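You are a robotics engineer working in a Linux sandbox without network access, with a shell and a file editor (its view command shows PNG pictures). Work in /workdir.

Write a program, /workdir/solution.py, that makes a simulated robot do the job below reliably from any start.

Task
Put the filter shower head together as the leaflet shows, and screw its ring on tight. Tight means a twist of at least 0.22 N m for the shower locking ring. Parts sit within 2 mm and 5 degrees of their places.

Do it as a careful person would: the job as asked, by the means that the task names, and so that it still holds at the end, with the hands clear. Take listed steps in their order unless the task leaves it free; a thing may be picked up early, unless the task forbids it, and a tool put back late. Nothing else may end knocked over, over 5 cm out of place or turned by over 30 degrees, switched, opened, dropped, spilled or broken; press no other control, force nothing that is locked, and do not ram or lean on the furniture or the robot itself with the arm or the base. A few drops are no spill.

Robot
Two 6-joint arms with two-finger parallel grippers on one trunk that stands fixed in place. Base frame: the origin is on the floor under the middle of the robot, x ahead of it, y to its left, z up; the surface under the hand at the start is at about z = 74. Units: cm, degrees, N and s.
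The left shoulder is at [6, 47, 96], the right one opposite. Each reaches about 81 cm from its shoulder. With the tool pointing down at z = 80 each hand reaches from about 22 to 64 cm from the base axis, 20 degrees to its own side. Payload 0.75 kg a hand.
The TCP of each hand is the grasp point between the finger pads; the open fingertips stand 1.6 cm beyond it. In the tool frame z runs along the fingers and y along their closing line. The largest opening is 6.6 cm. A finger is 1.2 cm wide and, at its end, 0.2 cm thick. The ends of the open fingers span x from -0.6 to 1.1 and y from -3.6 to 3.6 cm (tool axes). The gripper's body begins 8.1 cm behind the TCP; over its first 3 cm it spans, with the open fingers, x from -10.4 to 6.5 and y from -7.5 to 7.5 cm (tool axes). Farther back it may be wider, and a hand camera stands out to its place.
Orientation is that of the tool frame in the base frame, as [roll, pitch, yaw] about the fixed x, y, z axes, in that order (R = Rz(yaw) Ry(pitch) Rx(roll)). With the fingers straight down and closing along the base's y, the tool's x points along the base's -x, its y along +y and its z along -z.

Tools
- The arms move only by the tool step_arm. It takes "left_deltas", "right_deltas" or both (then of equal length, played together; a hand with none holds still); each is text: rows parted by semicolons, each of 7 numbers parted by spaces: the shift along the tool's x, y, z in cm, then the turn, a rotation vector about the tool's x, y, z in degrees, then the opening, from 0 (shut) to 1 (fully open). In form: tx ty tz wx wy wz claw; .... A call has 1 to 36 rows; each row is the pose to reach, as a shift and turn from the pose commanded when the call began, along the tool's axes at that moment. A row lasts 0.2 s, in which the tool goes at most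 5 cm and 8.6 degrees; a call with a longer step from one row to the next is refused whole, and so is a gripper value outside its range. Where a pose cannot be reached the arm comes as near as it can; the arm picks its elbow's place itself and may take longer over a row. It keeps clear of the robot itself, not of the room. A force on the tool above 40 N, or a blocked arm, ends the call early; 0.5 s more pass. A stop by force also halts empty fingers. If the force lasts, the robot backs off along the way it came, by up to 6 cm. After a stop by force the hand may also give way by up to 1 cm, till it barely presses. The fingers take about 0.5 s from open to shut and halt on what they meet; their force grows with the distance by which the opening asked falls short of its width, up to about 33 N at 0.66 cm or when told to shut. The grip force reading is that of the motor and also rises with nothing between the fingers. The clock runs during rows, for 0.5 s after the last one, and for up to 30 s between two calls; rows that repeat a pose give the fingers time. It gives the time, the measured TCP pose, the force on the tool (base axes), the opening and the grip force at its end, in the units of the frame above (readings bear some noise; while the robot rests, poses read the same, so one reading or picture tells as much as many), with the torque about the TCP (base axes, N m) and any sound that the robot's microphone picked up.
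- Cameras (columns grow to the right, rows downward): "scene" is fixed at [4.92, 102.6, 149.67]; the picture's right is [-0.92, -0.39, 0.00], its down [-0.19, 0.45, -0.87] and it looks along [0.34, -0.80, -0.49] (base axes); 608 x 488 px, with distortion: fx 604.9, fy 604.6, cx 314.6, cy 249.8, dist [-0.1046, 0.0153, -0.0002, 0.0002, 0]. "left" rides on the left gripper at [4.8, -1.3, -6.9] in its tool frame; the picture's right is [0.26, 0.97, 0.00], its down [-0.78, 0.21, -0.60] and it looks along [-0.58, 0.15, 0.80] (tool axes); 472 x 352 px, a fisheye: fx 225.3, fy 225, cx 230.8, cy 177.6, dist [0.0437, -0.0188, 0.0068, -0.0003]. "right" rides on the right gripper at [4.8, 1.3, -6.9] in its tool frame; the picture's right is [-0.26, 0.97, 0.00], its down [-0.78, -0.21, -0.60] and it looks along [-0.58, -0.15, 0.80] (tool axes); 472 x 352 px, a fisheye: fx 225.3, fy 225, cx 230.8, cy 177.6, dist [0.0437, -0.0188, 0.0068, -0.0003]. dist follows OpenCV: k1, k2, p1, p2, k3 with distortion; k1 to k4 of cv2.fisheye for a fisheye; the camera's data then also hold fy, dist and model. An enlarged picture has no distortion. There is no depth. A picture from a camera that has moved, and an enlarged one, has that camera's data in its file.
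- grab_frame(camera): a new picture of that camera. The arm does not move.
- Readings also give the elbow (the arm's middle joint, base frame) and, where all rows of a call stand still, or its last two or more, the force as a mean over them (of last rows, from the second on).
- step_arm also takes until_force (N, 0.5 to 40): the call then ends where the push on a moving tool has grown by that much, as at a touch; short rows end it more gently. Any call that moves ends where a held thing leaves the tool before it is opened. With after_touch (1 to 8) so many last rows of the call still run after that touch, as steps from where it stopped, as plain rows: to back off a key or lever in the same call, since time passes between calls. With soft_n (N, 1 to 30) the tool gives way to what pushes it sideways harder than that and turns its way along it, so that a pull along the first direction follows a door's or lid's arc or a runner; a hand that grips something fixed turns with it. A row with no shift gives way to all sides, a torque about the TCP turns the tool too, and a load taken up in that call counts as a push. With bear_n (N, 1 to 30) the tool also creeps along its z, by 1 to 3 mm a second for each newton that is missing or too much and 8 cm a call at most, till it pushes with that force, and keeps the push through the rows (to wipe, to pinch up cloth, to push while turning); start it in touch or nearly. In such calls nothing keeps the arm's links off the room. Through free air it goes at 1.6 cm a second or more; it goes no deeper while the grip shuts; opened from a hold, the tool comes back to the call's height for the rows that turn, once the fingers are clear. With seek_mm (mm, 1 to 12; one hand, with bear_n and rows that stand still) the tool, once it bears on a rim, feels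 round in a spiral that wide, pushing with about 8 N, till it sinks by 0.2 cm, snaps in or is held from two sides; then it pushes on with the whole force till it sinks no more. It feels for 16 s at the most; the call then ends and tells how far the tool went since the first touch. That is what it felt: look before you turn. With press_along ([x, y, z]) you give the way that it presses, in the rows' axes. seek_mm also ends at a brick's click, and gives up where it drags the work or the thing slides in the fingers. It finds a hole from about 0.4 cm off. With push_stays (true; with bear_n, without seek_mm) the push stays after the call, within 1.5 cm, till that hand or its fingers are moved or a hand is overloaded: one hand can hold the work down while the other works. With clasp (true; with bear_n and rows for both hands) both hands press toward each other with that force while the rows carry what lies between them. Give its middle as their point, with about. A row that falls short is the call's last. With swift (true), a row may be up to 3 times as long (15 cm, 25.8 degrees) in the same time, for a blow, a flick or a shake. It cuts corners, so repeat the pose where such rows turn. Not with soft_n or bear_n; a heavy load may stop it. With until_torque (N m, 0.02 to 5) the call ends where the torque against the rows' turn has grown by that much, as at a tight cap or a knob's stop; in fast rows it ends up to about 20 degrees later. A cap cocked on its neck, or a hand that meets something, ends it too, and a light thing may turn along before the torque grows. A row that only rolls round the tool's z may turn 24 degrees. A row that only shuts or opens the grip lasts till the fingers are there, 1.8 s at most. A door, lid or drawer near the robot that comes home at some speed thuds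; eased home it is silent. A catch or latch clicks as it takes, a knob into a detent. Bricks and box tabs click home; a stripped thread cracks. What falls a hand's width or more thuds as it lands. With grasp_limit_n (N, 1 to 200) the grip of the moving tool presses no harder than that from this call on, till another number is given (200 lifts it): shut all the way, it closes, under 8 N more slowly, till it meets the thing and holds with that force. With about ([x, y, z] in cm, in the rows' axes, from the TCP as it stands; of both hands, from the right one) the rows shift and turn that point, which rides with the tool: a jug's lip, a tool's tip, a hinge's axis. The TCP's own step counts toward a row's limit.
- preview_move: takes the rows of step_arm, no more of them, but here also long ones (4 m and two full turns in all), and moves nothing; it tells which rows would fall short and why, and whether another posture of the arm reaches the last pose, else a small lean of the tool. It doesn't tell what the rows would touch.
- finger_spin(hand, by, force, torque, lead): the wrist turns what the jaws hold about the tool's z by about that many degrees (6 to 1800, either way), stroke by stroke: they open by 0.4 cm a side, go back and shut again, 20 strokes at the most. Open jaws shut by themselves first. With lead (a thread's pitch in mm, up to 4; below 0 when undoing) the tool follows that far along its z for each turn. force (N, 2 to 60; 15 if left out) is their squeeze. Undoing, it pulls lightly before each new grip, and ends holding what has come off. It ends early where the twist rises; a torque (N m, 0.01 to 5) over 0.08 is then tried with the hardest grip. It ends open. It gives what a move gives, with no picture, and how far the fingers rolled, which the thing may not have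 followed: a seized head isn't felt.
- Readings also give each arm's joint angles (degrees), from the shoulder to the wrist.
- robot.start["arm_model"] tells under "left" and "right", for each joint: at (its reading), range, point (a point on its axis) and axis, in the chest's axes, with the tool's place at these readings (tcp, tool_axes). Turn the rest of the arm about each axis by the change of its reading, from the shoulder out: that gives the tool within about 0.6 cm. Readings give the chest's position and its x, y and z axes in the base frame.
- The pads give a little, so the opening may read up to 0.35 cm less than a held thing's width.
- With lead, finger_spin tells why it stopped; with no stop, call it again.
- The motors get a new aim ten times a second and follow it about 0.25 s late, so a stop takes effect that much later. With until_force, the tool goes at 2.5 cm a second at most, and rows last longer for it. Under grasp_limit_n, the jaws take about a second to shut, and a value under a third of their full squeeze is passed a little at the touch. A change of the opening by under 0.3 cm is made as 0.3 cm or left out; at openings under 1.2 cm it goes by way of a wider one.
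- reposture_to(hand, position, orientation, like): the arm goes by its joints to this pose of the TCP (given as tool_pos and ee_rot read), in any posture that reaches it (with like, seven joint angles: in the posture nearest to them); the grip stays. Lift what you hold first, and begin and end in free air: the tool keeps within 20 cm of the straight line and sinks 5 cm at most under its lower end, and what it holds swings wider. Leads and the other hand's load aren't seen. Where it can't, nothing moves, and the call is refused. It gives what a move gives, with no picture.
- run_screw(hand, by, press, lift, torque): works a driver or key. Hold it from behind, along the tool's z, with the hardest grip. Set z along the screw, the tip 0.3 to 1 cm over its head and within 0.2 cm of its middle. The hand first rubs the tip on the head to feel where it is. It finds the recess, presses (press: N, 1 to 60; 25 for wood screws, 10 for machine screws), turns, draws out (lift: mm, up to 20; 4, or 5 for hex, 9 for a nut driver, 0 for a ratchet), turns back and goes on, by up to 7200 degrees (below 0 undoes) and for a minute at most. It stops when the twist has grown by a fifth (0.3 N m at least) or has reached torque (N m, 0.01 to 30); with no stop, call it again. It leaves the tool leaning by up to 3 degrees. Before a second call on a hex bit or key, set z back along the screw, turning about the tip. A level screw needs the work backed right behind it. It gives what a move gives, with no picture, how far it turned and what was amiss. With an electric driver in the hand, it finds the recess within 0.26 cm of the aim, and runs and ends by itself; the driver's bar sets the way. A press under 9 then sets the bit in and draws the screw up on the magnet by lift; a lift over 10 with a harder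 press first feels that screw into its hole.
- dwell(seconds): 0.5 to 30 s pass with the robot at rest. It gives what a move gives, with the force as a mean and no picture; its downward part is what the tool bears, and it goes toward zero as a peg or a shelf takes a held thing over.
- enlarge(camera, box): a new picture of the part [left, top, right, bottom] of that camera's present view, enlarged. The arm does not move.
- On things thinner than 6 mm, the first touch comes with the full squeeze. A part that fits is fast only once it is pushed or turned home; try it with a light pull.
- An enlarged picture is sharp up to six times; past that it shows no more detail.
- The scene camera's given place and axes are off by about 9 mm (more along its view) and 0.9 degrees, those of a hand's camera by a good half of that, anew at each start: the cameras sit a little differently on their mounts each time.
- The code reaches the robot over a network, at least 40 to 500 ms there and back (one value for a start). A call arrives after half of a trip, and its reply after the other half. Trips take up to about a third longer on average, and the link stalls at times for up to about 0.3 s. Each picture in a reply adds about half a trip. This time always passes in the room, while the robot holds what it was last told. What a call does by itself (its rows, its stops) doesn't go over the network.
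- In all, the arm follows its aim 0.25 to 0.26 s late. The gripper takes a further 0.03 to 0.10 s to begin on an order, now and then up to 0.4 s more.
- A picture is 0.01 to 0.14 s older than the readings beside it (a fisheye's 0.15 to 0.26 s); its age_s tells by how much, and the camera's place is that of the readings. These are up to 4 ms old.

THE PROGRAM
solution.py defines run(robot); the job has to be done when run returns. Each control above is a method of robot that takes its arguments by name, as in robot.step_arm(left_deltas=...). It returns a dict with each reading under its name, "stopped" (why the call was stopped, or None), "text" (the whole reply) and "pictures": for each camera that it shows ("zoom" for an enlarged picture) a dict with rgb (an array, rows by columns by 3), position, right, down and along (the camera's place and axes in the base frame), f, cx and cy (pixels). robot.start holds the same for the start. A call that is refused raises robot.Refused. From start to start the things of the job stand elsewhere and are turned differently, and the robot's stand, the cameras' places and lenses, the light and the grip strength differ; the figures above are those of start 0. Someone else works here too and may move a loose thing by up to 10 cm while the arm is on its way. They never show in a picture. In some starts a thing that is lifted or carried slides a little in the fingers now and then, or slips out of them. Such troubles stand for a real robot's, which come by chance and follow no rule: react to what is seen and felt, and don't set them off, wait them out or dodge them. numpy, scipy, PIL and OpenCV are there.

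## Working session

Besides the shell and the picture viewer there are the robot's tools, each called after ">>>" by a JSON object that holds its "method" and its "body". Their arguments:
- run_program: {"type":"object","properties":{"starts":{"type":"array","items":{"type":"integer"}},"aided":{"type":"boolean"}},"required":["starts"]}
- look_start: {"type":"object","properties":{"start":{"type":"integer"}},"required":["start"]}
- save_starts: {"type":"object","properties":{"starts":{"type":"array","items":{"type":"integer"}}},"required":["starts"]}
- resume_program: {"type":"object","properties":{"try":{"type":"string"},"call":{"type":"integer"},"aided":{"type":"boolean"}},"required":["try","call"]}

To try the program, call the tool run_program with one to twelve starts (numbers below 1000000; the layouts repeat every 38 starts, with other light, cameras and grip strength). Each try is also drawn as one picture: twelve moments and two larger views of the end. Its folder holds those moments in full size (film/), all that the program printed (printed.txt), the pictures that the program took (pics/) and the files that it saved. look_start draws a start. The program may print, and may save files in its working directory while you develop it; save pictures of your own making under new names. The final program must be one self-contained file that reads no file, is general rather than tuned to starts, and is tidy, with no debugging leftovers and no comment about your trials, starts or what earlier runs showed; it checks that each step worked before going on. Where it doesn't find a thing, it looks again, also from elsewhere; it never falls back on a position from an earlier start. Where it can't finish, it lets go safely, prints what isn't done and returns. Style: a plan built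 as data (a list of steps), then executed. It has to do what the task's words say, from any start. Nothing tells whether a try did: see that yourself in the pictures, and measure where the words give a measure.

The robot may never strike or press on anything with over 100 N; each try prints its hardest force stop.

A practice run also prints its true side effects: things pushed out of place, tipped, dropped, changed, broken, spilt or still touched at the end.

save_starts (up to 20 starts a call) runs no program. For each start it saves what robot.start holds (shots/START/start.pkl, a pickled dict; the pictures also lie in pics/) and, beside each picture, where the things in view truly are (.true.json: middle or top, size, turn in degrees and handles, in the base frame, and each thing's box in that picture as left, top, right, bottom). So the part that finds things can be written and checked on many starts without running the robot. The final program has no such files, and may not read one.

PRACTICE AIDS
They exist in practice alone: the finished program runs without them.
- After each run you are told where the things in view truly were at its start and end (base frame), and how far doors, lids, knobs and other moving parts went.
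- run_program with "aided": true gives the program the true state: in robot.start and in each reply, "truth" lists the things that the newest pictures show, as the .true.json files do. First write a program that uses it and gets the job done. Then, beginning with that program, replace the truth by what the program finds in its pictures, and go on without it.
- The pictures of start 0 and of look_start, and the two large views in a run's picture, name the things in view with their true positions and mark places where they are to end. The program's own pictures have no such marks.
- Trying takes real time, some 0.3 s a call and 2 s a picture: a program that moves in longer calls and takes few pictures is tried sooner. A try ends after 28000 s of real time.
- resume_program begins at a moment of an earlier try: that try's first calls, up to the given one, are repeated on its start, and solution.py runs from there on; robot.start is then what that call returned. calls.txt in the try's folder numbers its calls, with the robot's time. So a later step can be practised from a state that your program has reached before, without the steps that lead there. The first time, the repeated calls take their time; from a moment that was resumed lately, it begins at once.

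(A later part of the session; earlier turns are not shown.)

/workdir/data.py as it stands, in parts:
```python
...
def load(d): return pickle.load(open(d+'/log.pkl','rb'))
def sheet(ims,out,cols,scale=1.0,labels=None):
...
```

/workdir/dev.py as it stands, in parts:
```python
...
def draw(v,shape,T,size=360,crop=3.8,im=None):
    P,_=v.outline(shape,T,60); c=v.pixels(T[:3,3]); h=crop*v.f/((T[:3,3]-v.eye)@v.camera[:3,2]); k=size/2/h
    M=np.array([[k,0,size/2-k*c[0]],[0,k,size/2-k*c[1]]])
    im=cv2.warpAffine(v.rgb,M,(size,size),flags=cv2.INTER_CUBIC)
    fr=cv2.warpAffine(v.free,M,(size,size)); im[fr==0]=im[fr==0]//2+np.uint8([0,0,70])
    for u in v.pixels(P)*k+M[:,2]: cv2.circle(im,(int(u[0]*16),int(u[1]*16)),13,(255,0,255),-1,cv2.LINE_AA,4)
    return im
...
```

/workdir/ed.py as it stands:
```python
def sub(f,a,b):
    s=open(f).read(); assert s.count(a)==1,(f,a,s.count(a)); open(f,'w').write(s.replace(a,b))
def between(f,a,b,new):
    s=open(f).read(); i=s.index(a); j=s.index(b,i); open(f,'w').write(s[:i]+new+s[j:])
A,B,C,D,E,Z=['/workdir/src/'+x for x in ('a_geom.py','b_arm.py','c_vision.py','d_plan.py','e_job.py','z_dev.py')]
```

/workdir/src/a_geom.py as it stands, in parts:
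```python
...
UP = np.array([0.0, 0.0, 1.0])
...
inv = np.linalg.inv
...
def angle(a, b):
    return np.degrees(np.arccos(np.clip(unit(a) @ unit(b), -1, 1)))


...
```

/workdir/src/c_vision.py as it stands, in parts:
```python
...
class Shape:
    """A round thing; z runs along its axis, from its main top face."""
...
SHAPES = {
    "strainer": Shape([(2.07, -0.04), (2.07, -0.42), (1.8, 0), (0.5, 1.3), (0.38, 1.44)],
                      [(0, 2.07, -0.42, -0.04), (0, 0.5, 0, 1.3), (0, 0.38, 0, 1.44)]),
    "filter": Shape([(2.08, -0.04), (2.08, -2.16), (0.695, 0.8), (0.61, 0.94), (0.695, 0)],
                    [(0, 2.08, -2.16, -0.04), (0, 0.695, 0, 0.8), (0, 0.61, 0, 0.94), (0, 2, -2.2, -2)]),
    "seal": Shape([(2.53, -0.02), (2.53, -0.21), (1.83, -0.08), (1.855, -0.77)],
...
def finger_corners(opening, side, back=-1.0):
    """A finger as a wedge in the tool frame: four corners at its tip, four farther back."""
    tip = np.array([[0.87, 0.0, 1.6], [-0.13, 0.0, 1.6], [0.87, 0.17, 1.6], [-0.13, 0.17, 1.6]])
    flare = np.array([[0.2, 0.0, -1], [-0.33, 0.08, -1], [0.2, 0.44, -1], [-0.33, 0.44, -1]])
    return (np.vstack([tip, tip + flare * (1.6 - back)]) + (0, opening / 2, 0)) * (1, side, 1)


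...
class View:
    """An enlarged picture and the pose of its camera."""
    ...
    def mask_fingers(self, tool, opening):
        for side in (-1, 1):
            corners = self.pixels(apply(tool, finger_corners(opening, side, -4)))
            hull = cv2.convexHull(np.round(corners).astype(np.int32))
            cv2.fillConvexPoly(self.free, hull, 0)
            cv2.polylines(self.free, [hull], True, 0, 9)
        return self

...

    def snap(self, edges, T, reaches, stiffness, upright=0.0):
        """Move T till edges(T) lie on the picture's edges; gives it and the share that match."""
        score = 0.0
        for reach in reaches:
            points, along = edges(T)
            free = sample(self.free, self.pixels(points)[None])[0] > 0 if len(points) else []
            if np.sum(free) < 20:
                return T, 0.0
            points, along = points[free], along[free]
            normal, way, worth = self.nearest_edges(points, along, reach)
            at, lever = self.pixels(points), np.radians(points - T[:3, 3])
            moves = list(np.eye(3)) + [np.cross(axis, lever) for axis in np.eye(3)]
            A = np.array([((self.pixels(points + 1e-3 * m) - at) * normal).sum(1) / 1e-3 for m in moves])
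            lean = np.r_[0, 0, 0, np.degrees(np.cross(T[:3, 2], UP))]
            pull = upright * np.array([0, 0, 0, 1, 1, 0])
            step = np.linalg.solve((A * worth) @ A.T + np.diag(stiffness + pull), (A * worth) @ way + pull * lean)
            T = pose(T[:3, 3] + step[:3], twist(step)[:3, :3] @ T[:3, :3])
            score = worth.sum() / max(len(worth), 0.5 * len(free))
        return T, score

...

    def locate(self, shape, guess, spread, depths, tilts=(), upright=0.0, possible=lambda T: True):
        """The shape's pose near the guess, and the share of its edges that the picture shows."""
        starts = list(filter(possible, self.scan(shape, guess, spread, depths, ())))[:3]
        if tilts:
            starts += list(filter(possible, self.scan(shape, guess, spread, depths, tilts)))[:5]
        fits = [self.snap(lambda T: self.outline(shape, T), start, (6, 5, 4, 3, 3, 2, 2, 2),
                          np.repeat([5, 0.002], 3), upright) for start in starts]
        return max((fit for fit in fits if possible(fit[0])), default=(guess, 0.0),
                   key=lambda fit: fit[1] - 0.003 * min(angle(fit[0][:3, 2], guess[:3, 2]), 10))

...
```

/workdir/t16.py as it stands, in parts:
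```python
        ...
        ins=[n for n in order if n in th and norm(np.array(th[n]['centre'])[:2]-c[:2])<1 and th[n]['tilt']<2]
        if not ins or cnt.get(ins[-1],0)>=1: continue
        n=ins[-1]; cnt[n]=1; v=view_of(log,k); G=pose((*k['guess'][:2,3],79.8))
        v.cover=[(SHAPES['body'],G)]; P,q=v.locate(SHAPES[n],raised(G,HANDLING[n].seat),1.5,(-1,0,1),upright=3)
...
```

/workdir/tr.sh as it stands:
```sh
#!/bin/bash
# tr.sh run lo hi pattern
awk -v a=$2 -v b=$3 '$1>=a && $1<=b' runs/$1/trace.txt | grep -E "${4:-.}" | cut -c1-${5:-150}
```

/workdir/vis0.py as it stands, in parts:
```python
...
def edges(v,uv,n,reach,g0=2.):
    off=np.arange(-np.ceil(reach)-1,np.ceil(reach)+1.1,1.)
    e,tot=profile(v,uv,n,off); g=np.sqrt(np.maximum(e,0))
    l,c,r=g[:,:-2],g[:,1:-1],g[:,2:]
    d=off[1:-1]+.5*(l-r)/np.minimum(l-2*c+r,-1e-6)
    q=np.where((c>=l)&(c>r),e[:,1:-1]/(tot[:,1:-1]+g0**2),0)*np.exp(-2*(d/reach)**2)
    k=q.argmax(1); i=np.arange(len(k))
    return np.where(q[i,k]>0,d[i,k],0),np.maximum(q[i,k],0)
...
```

View /workdir/pics/m.png

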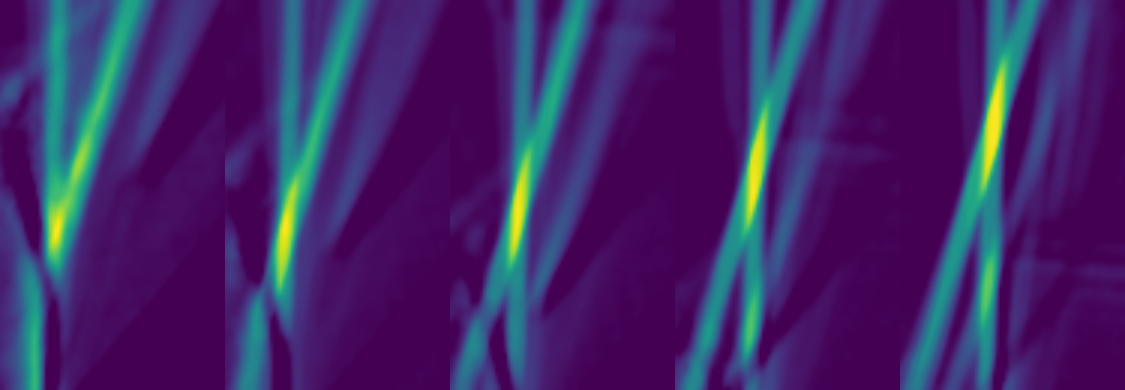

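```bash
cd /workdir; python3 - <<'E'
from ed import *
sub(C,'flare = np.array([[0.2, 0.0, -1], [-0.33','flare = np.array([[0.2, 0.12, -1], [-0.33')
sub(C,'cv2.polylines(self.free, [hull], True, 0, 9)','cv2.polylines(self.free, [hull], True, 0, 6)')
sub(C,'''    def snap(self, edges, T, reaches, stiffness, upright=0.0):
        """Move T till edges(T) lie on the picture's edges; gives it and the share that match."""
        score = 0.0
''','''    def snap(self, edges, T, reaches, stiffness, firm=0.0):
        """Move T till edges(T) lie on the picture's edges, keeping its axis so firmly; gives it and a score."""
        score, axis = 0.0, T[:3, 2]
''')
sub(C,'''            lean = np.r_[0, 0, 0, np.degrees(np.cross(T[:3, 2], UP))]
            pull = upright * np.array([0, 0, 0, 1, 1, 0])
''','''            lean = np.r_[0, 0, 0, np.degrees(np.cross(T[:3, 2], axis))]
            pull = np.repeat([0, firm], 3)
''')
sub(C,'tilts=(), upright=0.0, possible','tilts=(), firm=0.0, possible')
sub(C,'np.repeat([5, 0.002], 3), upright) for','np.repeat([5, 0.002], 3), firm) for')
E
cat > t31.py <<'E'
from dev import *
import sys
def mk(o):
    k=o['k']; return View(o['pic'],k['camera']).mask_fingers(k['tool'],o['opening'])
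for name in sys.argv[1:]:
  V=[o for o in pickle.load(open(f'views_{name}.pkl','rb')) if o['opening']<6.3 and o['k']['tool'] is not None]
  if len(V)>40: V=V[::len(V)//30]
  R=[]
  for j,o in enumerate(V):
    v=mk(o); T,q=v.locate(SHAPES[name],o['k']['guess'],1.0,(-.5,0,.5),(10,20)); H=inv(o['k']['tool'])@T
    e=angle(T[:3,2],UP)-o['truth']['tilt']; R.append((e,q,*H[:3,3],*np.degrees(H[:2,2])))
    if abs(e)>1.4 or q<.5: print(j,o['d'],o['i'],o['truth']['tilt'],'fit %.1f q %.2f'%(angle(T[:3,2],UP),q),H[:3,3],np.degrees(H[:2,2]))
  r=np.array(R); print(name,len(r),'mean %.2f rms %.2f max %.1f q %.2f min %.2f'%(r[:,0].mean(),np.sqrt((r[:,0]**2).mean()),abs(r[:,0]).max(),r[:,1].mean(),r[:,1].min()),'in hand',r[:,2:].mean(0),r[:,2:].std(0))
o=V[0]; sheet([draw(mk(o),SHAPES[name],o['k']['T'],500,3) for o in V[::len(V)//2][:2]],f'pics/m_{name}.png',2,1)
E
python3 t31.py plate filter strainer > o1.txt 2>&1 & python3 t31.py ring seal; wait; cat o1.txt
```

```text
ring 29 mean 0.07 rms 0.53 max 1.0 q 0.71 min 0.54 in hand [ 0.05 -0.01  0.29 -2.94 -0.36] [0.13 0.01 0.15 3.88 0.29]
seal 36 mean -0.28 rms 0.58 max 1.2 q 0.79 min 0.74 in hand [ 0.34 -2.15  1.03  0.18  0.18] [0.02 0.01 0.16 0.71 0.9 ]
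21 020_start18 291 2 fit 0.1 q 0.65 [ 0.2  -0.01  1.58] [0.49 0.06]
plate 38 mean -0.47 rms 0.75 max 1.9 q 0.70 min 0.61 in hand [0.28 0.   1.73 2.01 0.32] [0.09 0.01 0.17 3.17 0.28]
filter 25 mean -0.18 rms 0.53 max 1.0 q 0.69 min 0.57 in hand [ 0.37  0.    1.83 -8.01  0.26] [0.14 0.01 0.12 9.83 0.53]
13 019_start3 65 5 fit 2.6 q 0.58 [ 0.35 -0.03  2.01] [-11.96   0.53]
23 020_start5 52 5 fit 3.1 q 0.60 [0.2  0.03 1.9 ] [-12.45   0.01]
strainer 28 mean -0.22 rms 0.80 max 2.4 q 0.61 min 0.55 in hand [ 0.31 -0.01  1.89 -4.84  0.42] [0.16 0.02 0.12 5.34 0.5 ]
```

View /workdir/pics/m_strainer.png

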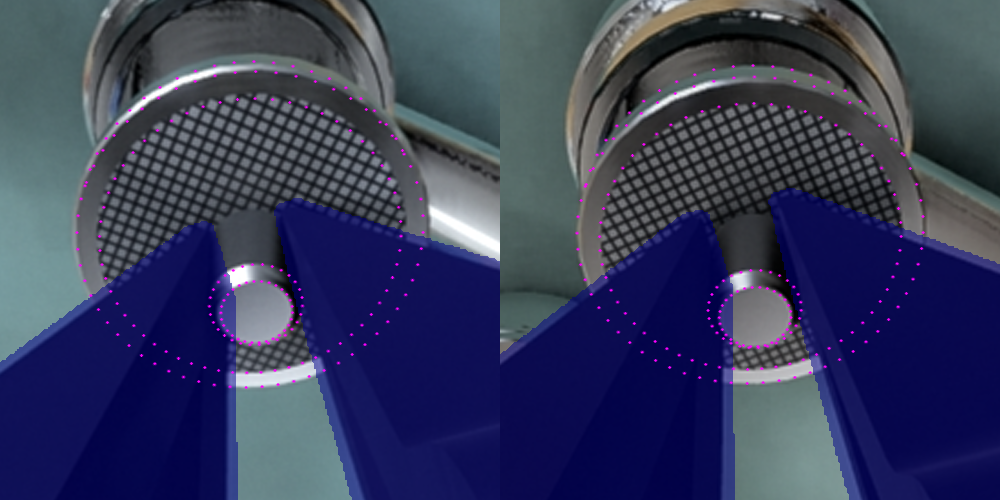

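```bash
cd /workdir; sed -i 's/upright=/firm=/g; s/cnt.get(ins\[-1\],0)>=1/cnt.get(ins[-1],0)>=3/; s/cnt\[n\]=1;/cnt[n]=cnt.get(n,0)+1;/' t16.py; python3 t16.py 020 2>&1 | sort -k3,3 -s | head -50; grep -h -B1 "SEAT" runs/020_*/trace.txt | grep fit | cut -c1-100 | head -30;  grep -h "calib" runs/020_start18/trace.txt
```

```text
020_start18 84 filter q 0.74 0.62 body-part: along -0.02 side 0.01 z -0.14 slant 20 dist 15 z 79.91
020_start3 108 filter q 0.73 0.69 body-part: along 0.01 side 0.03 z -0.23 slant 19 dist 16 z 79.77
020_start7 142 filter q 0.63 0.65 body-part: along 0.04 side 0.04 z -0.00 slant 22 dist 15 z 79.52
020_start18 231 plate q 0.71 0.78 body-part: along 0.06 side 0.00 z -0.28 slant 19 dist 15 z 79.97
020_start18 233 plate q 0.73 0.72 body-part: along 0.07 side -0.00 z -0.35 slant 15 dist 18 z 79.96
020_start18 235 plate q 0.71 0.78 body-part: along 0.06 side 0.00 z -0.26 slant 20 dist 14 z 79.93
020_start3 258 plate q 0.64 0.71 body-part: along 0.06 side 0.06 z -0.30 slant 21 dist 15 z 80.07
020_start3 260 plate q 0.70 0.74 body-part: along 0.04 side 0.06 z -0.30 slant 16 dist 18 z 80.10
020_start3 262 plate q 0.66 0.69 body-part: along 0.05 side 0.06 z -0.23 slant 21 dist 14 z 80.05
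020_start7 312 plate q 0.68 0.79 body-part: along -0.06 side 0.06 z -0.26 slant 21 dist 15 z 80.15
020_start7 314 plate q 0.70 0.74 body-part: along -0.07 side 0.07 z -0.25 slant 16 dist 18 z 80.19
020_start7 316 plate q 0.70 0.77 body-part: along -0.06 side 0.08 z -0.24 slant 21 dist 14 z 80.14
020_start18 111 seal q 0.88 0.80 body-part: along 0.05 side 0.02 z -0.04 slant 19 dist 15 z 79.70
020_start18 113 seal q 0.87 0.74 body-part: along 0.08 side 0.02 z -0.15 slant 18 dist 18 z 79.70
020_start18 115 seal q 0.85 0.73 body-part: along 0.06 side 0.01 z -0.03 slant 24 dist 14 z 79.68
020_start3 132 seal q 0.86 0.73 body-part: along 0.03 side 0.00 z 0.04 slant 20 dist 15 z 79.84
020_start3 134 seal q 0.86 0.64 body-part: along 0.04 side 0.01 z 0.01 slant 20 dist 18 z 79.81
020_start3 136 seal q 0.84 0.57 body-part: along 0.04 side -0.00 z 0.06 slant 26 dist 13 z 79.83
020_start7 184 seal q 0.89 0.81 body-part: along 0.06 side 0.02 z -0.04 slant 20 dist 15 z 79.91
020_start7 186 seal q 0.89 0.75 body-part: along 0.09 side 0.02 z -0.18 slant 19 dist 17 z 79.94
020_start7 188 seal q 0.87 0.78 body-part: along 0.07 side 0.01 z -0.04 slant 25 dist 13 z 79.91
020_start18 57 strainer q 0.78 0.66 body-part: along -0.06 side 0.03 z 0.02 slant 19 dist 15 z 79.89
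020_start3 80 strainer q 0.69 0.65 body-part: along -0.08 side 0.05 z 0.02 slant 21 dist 15 z 79.89
020_start7 114 strainer q 0.70 0.70 body-part: along -0.06 side -0.07 z 0.04 slant 21 dist 15 z 79.91
 57   84.5    fit strainer 0.78 [32.17  0.57 76.31] [-0.  -0.3] moved [-0.06  0.02 -0.08]
 84  122.7    fit filter 0.74 [32.14  0.59 78.61] [0.6 0.3] moved [0.01 0.05 0.14]
111  159.9    fit seal 0.88 [32.1   0.54 80.  ] [-0.2 -0.6] moved [-0.08 -0.02 -0.12]
141  197.1    fit seal 0.78 [31.83  0.84 80.02] [-0.2 -0.3] moved [ 0.01  0.09 -0.01]
192  260.9    fit seal 0.85 [31.78  0.78 79.99] [-0.3 -0.6] moved [-0.07  0.02 -0.09]
231  312.2    fit plate 0.71 [31.78  0.72 80.55] [-0.4 -0.4] moved [-0.06  0.01  0.04]
280  372.7    fit plate 0.72 [31.84  0.78 80.55] [-0.5  0.4] moved [-0.03 -0.13  0.29]
331  437.9    fit plate 0.68 [31.87  0.56 81.11] [0.  1.3] moved [-0.02  0.01  0.03]
359  477.2    fit ring 0.69 [31.81  0.81 81.43] [0.5 1. ] moved [ 0.03 -0.05 -0.07]
 80  124.7    fit strainer 0.7 [43.21 -6.28 76.31] [ 0.4 -0.4] moved [ 0.1   0.2  -0.01]
108  172.0    fit filter 0.71 [43.15 -5.53 78.46] [0.2 0.6] moved [-0.27  0.04  0.14]
132  210.2    fit seal 0.86 [42.88 -6.16 80.13] [-0.5 -0.3] moved [-0.09 -0.04 -0.12]
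174  263.3    fit seal 0.87 [42.59 -6.56 80.14] [-0.3 -0.4] moved [-0.07 -0.06 -0.07]
219  320.9    fit seal 0.84 [42.54 -6.49 80.14] [-0.3 -0.5] moved [-0.04 -0.05 -0.05]
258  372.5    fit plate 0.64 [42.44 -6.36 80.65] [-0.4 -0.4] moved [-0.09  0.06  0.34]
295  418.6    fit plate 0.66 [42.58 -6.4  80.63] [-0.4 -0.3] moved [ 0.07 -0.04  0.33]
370  529.6    fit plate 0.68 [42.34 -6.25 80.59] [-0.5 -0.2] moved [-0.11 -0.02  0.21]
392  559.4    fit ring 0.7 [42.46 -6.3  81.44] [ 0.6 -0.2] moved [ 0.06 -0.02 -0.06]
114  148.2    fit strainer 0.71 [38.15 -2.74 76.32] [-0.2 -0.2] moved [ 0.17  0.08 -0.11]
142  192.5    fit filter 0.63 [37.3  -2.62 78.22] [ 0.3 -0.7] moved [-0.09  0.02 -0.02]
184  249.0    fit seal 0.88 [37.99 -2.77 80.21] [-0.3 -0.2] moved [-0.04 -0.03 -0.03]
265  347.6    fit seal 0.89 [37.81 -3.13 80.2 ] [-0.5 -0.4] moved [-0.06 -0.09 -0.13]
290  376.8    fit seal 0.86 [37.67 -3.17 80.21] [-0.2 -0.3] moved [-0.13  0.03 -0.1 ]
312  404.9    fit plate 0.68 [37.82 -3.09 80.73] [-0.6 -0.3] moved [0.12 0.09 0.22]
334  429.5    fit plate 0.69 [37.84 -3.24 80.71] [-0.7 -0.3] moved [ 0.02 -0.    0.11]
356  454.5    fit plate 0.69 [37.87 -3.29 80.72] [-0.7 -0.4] moved [ 0.08 -0.06  0.08]
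381  486.3    fit ring 0.73 [37.79 -3.31 81.48] [ 0.4 -0.4] moved [-0.01 -0.03 -0.29]
  5    6.8    calib left [-0.    0.09  0.09 -3.21  0.11 -1.43] [40.   -3.81 75.2 ] [-0.2 -0.1]
  7    9.3    calib right [0.   0.22 0.23 2.79 0.04 1.3 ] [40.32 -1.47 75.21] [-0.2  0.1]
  7    9.3    calib left [ 0.66 -1.16  1.04 -3.14  0.59 -1.73] [40.18 -2.7  75.21] [-0.  -0.2]
  7    9.3    calib right [-0.49 -1.25  1.38  2.74  0.56  1.58] [40.19 -2.58 75.21] [0.  0.2]
 39   58.4    calib right [-0.29 -0.75  0.65  2.5   1.14  2.02] [ 30.33 -21.27  75.61] [-0.8 -0.7]
 61   89.8    calib right [-0.18 -0.54  0.56  2.36  1.03  2.25] [ 48.32 -10.26  77.59] [0.3 0.1]
 88  128.8    calib right [-0.21 -0.47  0.48  2.4   1.07  2.18] [ 51.87 -18.71  76.04] [-0.1  0. ]
336  447.5    calib right [-0.31 -0.45  0.46  2.52  1.06  1.98] [ 34.1  -10.01  77.22] [-0.3  0.2]
```

```bash
cd /workdir; python3 - <<'E'
from ed import *
between(C,'    "plate": Shape(','    "ring": Shape(','''    "plate": Shape([(2.555, -0.15), (2.54, -0.29), (0.705, 0.925), (0.547, 1.1), (0.706, 0)],
                   [(0, 2.54, -0.29, -0.15), (0, 2.3, -0.2, 0), (0, 0.705, 0, 0.925), (0, 0.547, 0, 1.1),
                    (0, 1.7, -0.7, -0.2)]),
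''')
between(C,'    "filter": Shape(','    "seal": Shape(','''    "filter": Shape([(2.1, -0.04), (2.1, -2.18), (0.7, 0.81), (0.615, 0.95), (0.7, 0)],
                    [(0, 2.1, -2.18, -0.04), (0, 0.7, 0, 0.81), (0, 0.615, 0, 0.95), (0, 2, -2.22, -2)]),
''')
E
for s in 7 3; do ./tr.sh 020_start$s 110 400 'ALIGN|OPENED|SEAT|TROUBLE|LOW|held|move.*\] *\[' 170 | awk '/LOW/{n=7} n>0{print; n--}' | grep -v -E "move.*8[3-9]\.[0-9]?\] miss" | sed -E 's/q \[[^]]*\]//; s/ +/ /g; s/bo\[[^ ]* [^ ]* //' | grep -v held | cut -d' ' -f1,3-; done
```

```text
133 LOW [-0.04 0.03 0.08]
134 ALIGN filter [0.05 0.06 2.66] 0.19 fi[37.6, -2.4]/0/83.4/129
135 move l [37.5 -2.8 82.8] miss [ 0.13 -0.02 0.07] [0.5, -1.8, 3.5]
136 move l [37.5 -2.8 80.3] miss [ 0.14 -0.06 0.05] [-4.0, 4.9, 3.4]
138 OPENED fi[37.5, -2.3]/0/79.5/128
161 LOW [ 0.02 -0.06 -0.12]
162 ALIGN seal [-0.07 -0.02 1.39] 0.65 se[37.4, -2.2]/1/81.2/-141
163 move r [36.6 -1.1 81.3] miss [-0.01 0.11 -0.28] [2.9, 5.6, 9.4]
164 TROUBLE the seal catches on an edge
175 LOW [ 0.01 0.04 -0.15]
176 ALIGN seal [ 0.04 -0.08 1.4 ] 0.47 se[37.4, -2.4]/1/81.2/-144
177 move r [36.6 -1.1 81.3] miss [-0.01 0. -0.27] [0.4, -0.5, 9.0]
180 OPENED se[37.4, -2.4]/0/80.1/-143
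203 LOW [0. 0.1 0.23]
204 ALIGN seal [ 0.12 -0.06 0.93] 0.77 se[37.2, -2.8]/1/80.9/-152
205 move r [36.4 -1.4 81.3] miss [-0.02 -0.04 -0.29] [-1.0, -2.2, 6.7]
206 TROUBLE the seal catches on an edge
218 LOW [-0.01 0.11 -0.24]
219 ALIGN seal [ 0.11 -0.01 1.47] 0.68 se[37.3, -2.8]/1/81.4/-140
220 move r [36.1 -1.7 81.3] miss [ 0.06 0.14 -0.3 ] [-3.6, -7.4, 6.9]
221 TROUBLE the seal catches on an edge
230 LOW [0.03 0.03 0.21]
231 ALIGN seal [ 0.07 -0.07 0.94] 0.81 se[37.2, -2.8]/1/80.9/-145
232 move r [36.2 -1.6 81.2] miss [-0.13 -0.15 -0.33] [4.7, 6.3, 9.8]
233 TROUBLE the seal catches on an edge
241 LOW [ 0.01 -0.02 -0.02]
242 ALIGN seal [-0.01 0. 1.2 ] 0.37 se[37.3, -2.7]/1/81.1/-147
243 move r [36.3 -1.5 81.3] miss [-0.06 0.01 -0.3 ] [3.0, 5.3, 12.7]
244 TROUBLE the seal catches on an edge
256 LOW [0.06 0. 0.22]
257 ALIGN seal [ 0.03 -0.1 1.02] 0.78 se[37.2, -2.7]/1/80.9/-139
258 move r [36.1 -1.7 81.3] miss [ 0.01 0.03 -0.16] [-7.9, -11.4, 4.1]
261 OPENED se[37.3, -2.7]/0/80.1/-139
281 LOW [-0. -0.04 0.08]
282 ALIGN seal [-0.04 -0.03 1.15] 1.05 se[37.2, -2.8]/1/81.1/-144
283 move r [36.1 -1.8 81.1] miss [ 0.04 -0.06 0.07] [4.3, 7.6, 6.9]
286 OPENED se[37.1, -2.8]/0/80.1/-144
303 LOW [-0.01 -0.04 0.12]
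304 ALIGN plate [-0.02 -0.09 1.3 ] 0.77 pl[37.2, -2.7]/2/82.2/104
305 move r [37.7 -3.2 82.5] miss [-0.1 -0.08 -0.12] [2.8, 4.8, 7.6]
308 OPENED pl[37.3, -2.7]/0/81.5/104
325 LOW [-0.03 0.02 -0. ]
326 ALIGN plate [0.02 0.04 1.49] 0.27 pl[37.3, -2.8]/1/82.3/103
327 move r [38.1 -3. 82.5] miss [-0.03 -0.03 -0.14] [-0.9, -1.7, 4.8]
330 OPENED pl[37.3, -2.8]/0/81.5/103
347 LOW [ 0.02 0.02 -0.09]
348 ALIGN plate [ 0.02 -0.04 1.62] 0.11 pl[37.2, -2.8]/1/82.4/107
349 move r [38. -3. 82.7] miss [-0.15 0.06 -0.06] [2.9, 3.8, 6.0]
352 OPENED pl[37.4, -2.9]/0/81.5/106
372 LOW [ 0.02 -0.05 -0.05]
373 ALIGN ring [-0.11 -0.01 3.05] 0.12 ri[37.2, -2.8]/0/83.1/-104
374 move r [37.7 -3.4 81.9] miss [ 0.02 0.05 -0.11] [-3.0, -3.4, 3.6]
377 OPENED ri[37.2, -2.9]/0/81.3/-104
123 LOW [0.02 0.01 0.03]
124 ALIGN seal [ 0. -0.04 1.17] 0.82 se[42.8, -5.9]/1/81.2/-4
125 move r [41.8 -4.3 81.7] miss [ 0.04 -0.01 -0.13] [-12.9, -14.4, 5.4]
128 OPENED se[42.8, -5.9]/0/80.1/-3
150 LOW [-0.03 0.03 0.12]
151 ALIGN seal [0.02 0.01 1.1 ] 0.8 se[42.5, -6.3]/1/81.0/-10
152 move r [41.4 -4.7 81.2] miss [-0.26 -0.24 -0.4 ] [4.5, 4.9, 7.1]
153 TROUBLE the seal catches on an edge
165 LOW [-0.12 -0.1 -0.25]
166 ALIGN seal [-0.11 0.05 1.53] 0.92 se[42.6, -6.1]/1/81.4/-6
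167 move r [41.3 -4.8 81.2] miss [ 0.04 0.05 -0.17] [10.7, 10.6, 7.5]
170 OPENED se[42.5, -6.3]/0/80.1/-5
197 LOW [0.02 0.04 0.13]
198 ALIGN seal [ 0.05 -0.08 1.1 ] 0.65 se[42.4, -6.2]/1/81.0/3
199 move r [41. -4.9 81.6] miss [ 0.13 0.06 -0.38] [-9.1, -11.8, 4.4]
200 TROUBLE the seal catches on an edge
210 LOW [ 0.02 -0. 0.17]
211 ALIGN seal [ 0.03 -0.08 1.07] 1.55 se[42.4, -6.2]/1/81.0/4
212 move r [40.9 -4.9 81.6] miss [-0.07 -0.03 -0.09] [4.6, 5.0, 3.7]
215 OPENED se[42.5, -6.2]/0/80.1/4
239 LOW [ 0.04 -0.03 -0.05]
240 ALIGN plate [-0.01 -0.05 1.42] 0.54 pl[42.5, -6.1]/2/82.1/-177
241 move r [42.7 -6.2 82. ] miss [-0.09 -0.12 -0.48] [-0.1, 0.3, 8.2]
242 TROUBLE the plate catches on an edge
249 LOW [-0.01 0.02 -0.18]
250 ALIGN plate [0.05 0.03 1.54] 0.26 pl[42.5, -6.2]/1/82.2/-176
251 move r [42.8 -6.1 82. ] miss [ 0.07 -0.07 -0.32] [-8.2, -11.6, 6.6]
254 OPENED pl[42.5, -6.1]/0/81.5/-177
275 LOW [-0.02 -0.01 0.22]
276 ALIGN plate [-0. -0.04 1.24] 0.57 pl[42.5, -6.1]/2/81.9/179
277 move r [42.7 -6.2 82.3] miss [-0.09 -0.07 -0.39] [3.9, 3.4, 10.0]
278 TROUBLE the plate catches on an edge
286 LOW [-0.02 -0.01 0.18]
287 ALIGN plate [-0.01 -0.02 1.27] 0.36 pl[42.5, -6.1]/1/81.9/177
288 move r [42.8 -6.1 82.2] miss [-0.08 0.01 -0.33] [-17.9, -19.0, 0.9]
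291 OPENED pl[42.6, -6.1]/0/81.5/176
314 LOW [-0.04 0.03 -0.02]
315 ALIGN plate [0.05 0.09 1.11] 0.55 pl[42.6, -6.2]/1/82.1/174
316 move r [42.7 -6.2 81.9] miss [ 0.04 -0.06 -0.5 ] [-4.7, -5.4, 3.5]
317 TROUBLE the plate catches on an edge
361 LOW [0.02 0.02 0.17]
362 ALIGN plate [-0.01 -0.04 1.27] 0.38 pl[42.4, -6.0]/1/82.1/167
363 move r [42.7 -6.1 82.1] miss [ 0.09 0. -0.3 ] [3.6, 4.7, 4.0]
366 OPENED pl[42.4, -6.0]/0/81.5/168
383 LOW [-0.05 0.03 0.12]
384 ALIGN ring [ 0.06 -0.02 2.83] 0.44 ri[42.4, -6.0]/1/82.7/-85
385 move r [42.5 -6.2 81.7] miss [-0.02 -0.02 -0.14] [3.0, 1.5, 8.0]
388 OPENED ri[42.4, -6.0]/0/81.3/-85
```

```bash
cd /workdir; ls -l --time-style=full-iso runs/020_start*/trace.txt runs/020_start*/solution.py | cut -c30-; tail -3 runs/020_start7/calls.txt | cut -c1-200; python3 - <<'E'
import pickle
for s in (5,7,3,18): print(s,list(pickle.load(open(f'/workdir/runs/020_start{s}/states.pkl','rb'))))
E
grep -h DONE runs/020_start{5,7,3,18}/trace.txt | grep strainer
```

```text
9 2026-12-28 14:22:28.185601992 +0000 runs/020_start18/solution.py
9 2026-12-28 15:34:18.916295308 +0000 runs/020_start18/trace.txt
9 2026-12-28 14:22:16.156703523 +0000 runs/020_start3/solution.py
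1 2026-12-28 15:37:36.420286438 +0000 runs/020_start3/trace.txt
9 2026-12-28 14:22:25.535134183 +0000 runs/020_start5/solution.py
1 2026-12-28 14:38:40.756445221 +0000 runs/020_start5/trace.txt
9 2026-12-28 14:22:26.289051095 +0000 runs/020_start7/solution.py
1 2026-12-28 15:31:52.417811511 +0000 runs/020_start7/trace.txt
445 626.6 s step_arm
446 629.8 s step_arm
447 633.6 s step_arm
5 [0, 8, 16, 36, 57, 72, 80, 84, 88, 92, 96]
7 [0, 8, 40, 75, 96, 115, 143, 167, 209, 224, 236, 247, 266, 291, 335, 357, 382, 439]
3 [0, 8, 16, 54, 81, 109, 156, 175, 203, 220, 245, 281, 296, 320, 345, 371, 393, 461]
18 [0, 8, 16, 35, 58, 85, 142, 160, 174, 193, 216, 253, 267, 281, 304, 315, 332, 360, 424]
114  148.2 DONE put the strainer in from call 96
 80  124.7 DONE put the strainer in from call 54
 57   84.5 DONE put the strainer in from call 35
```

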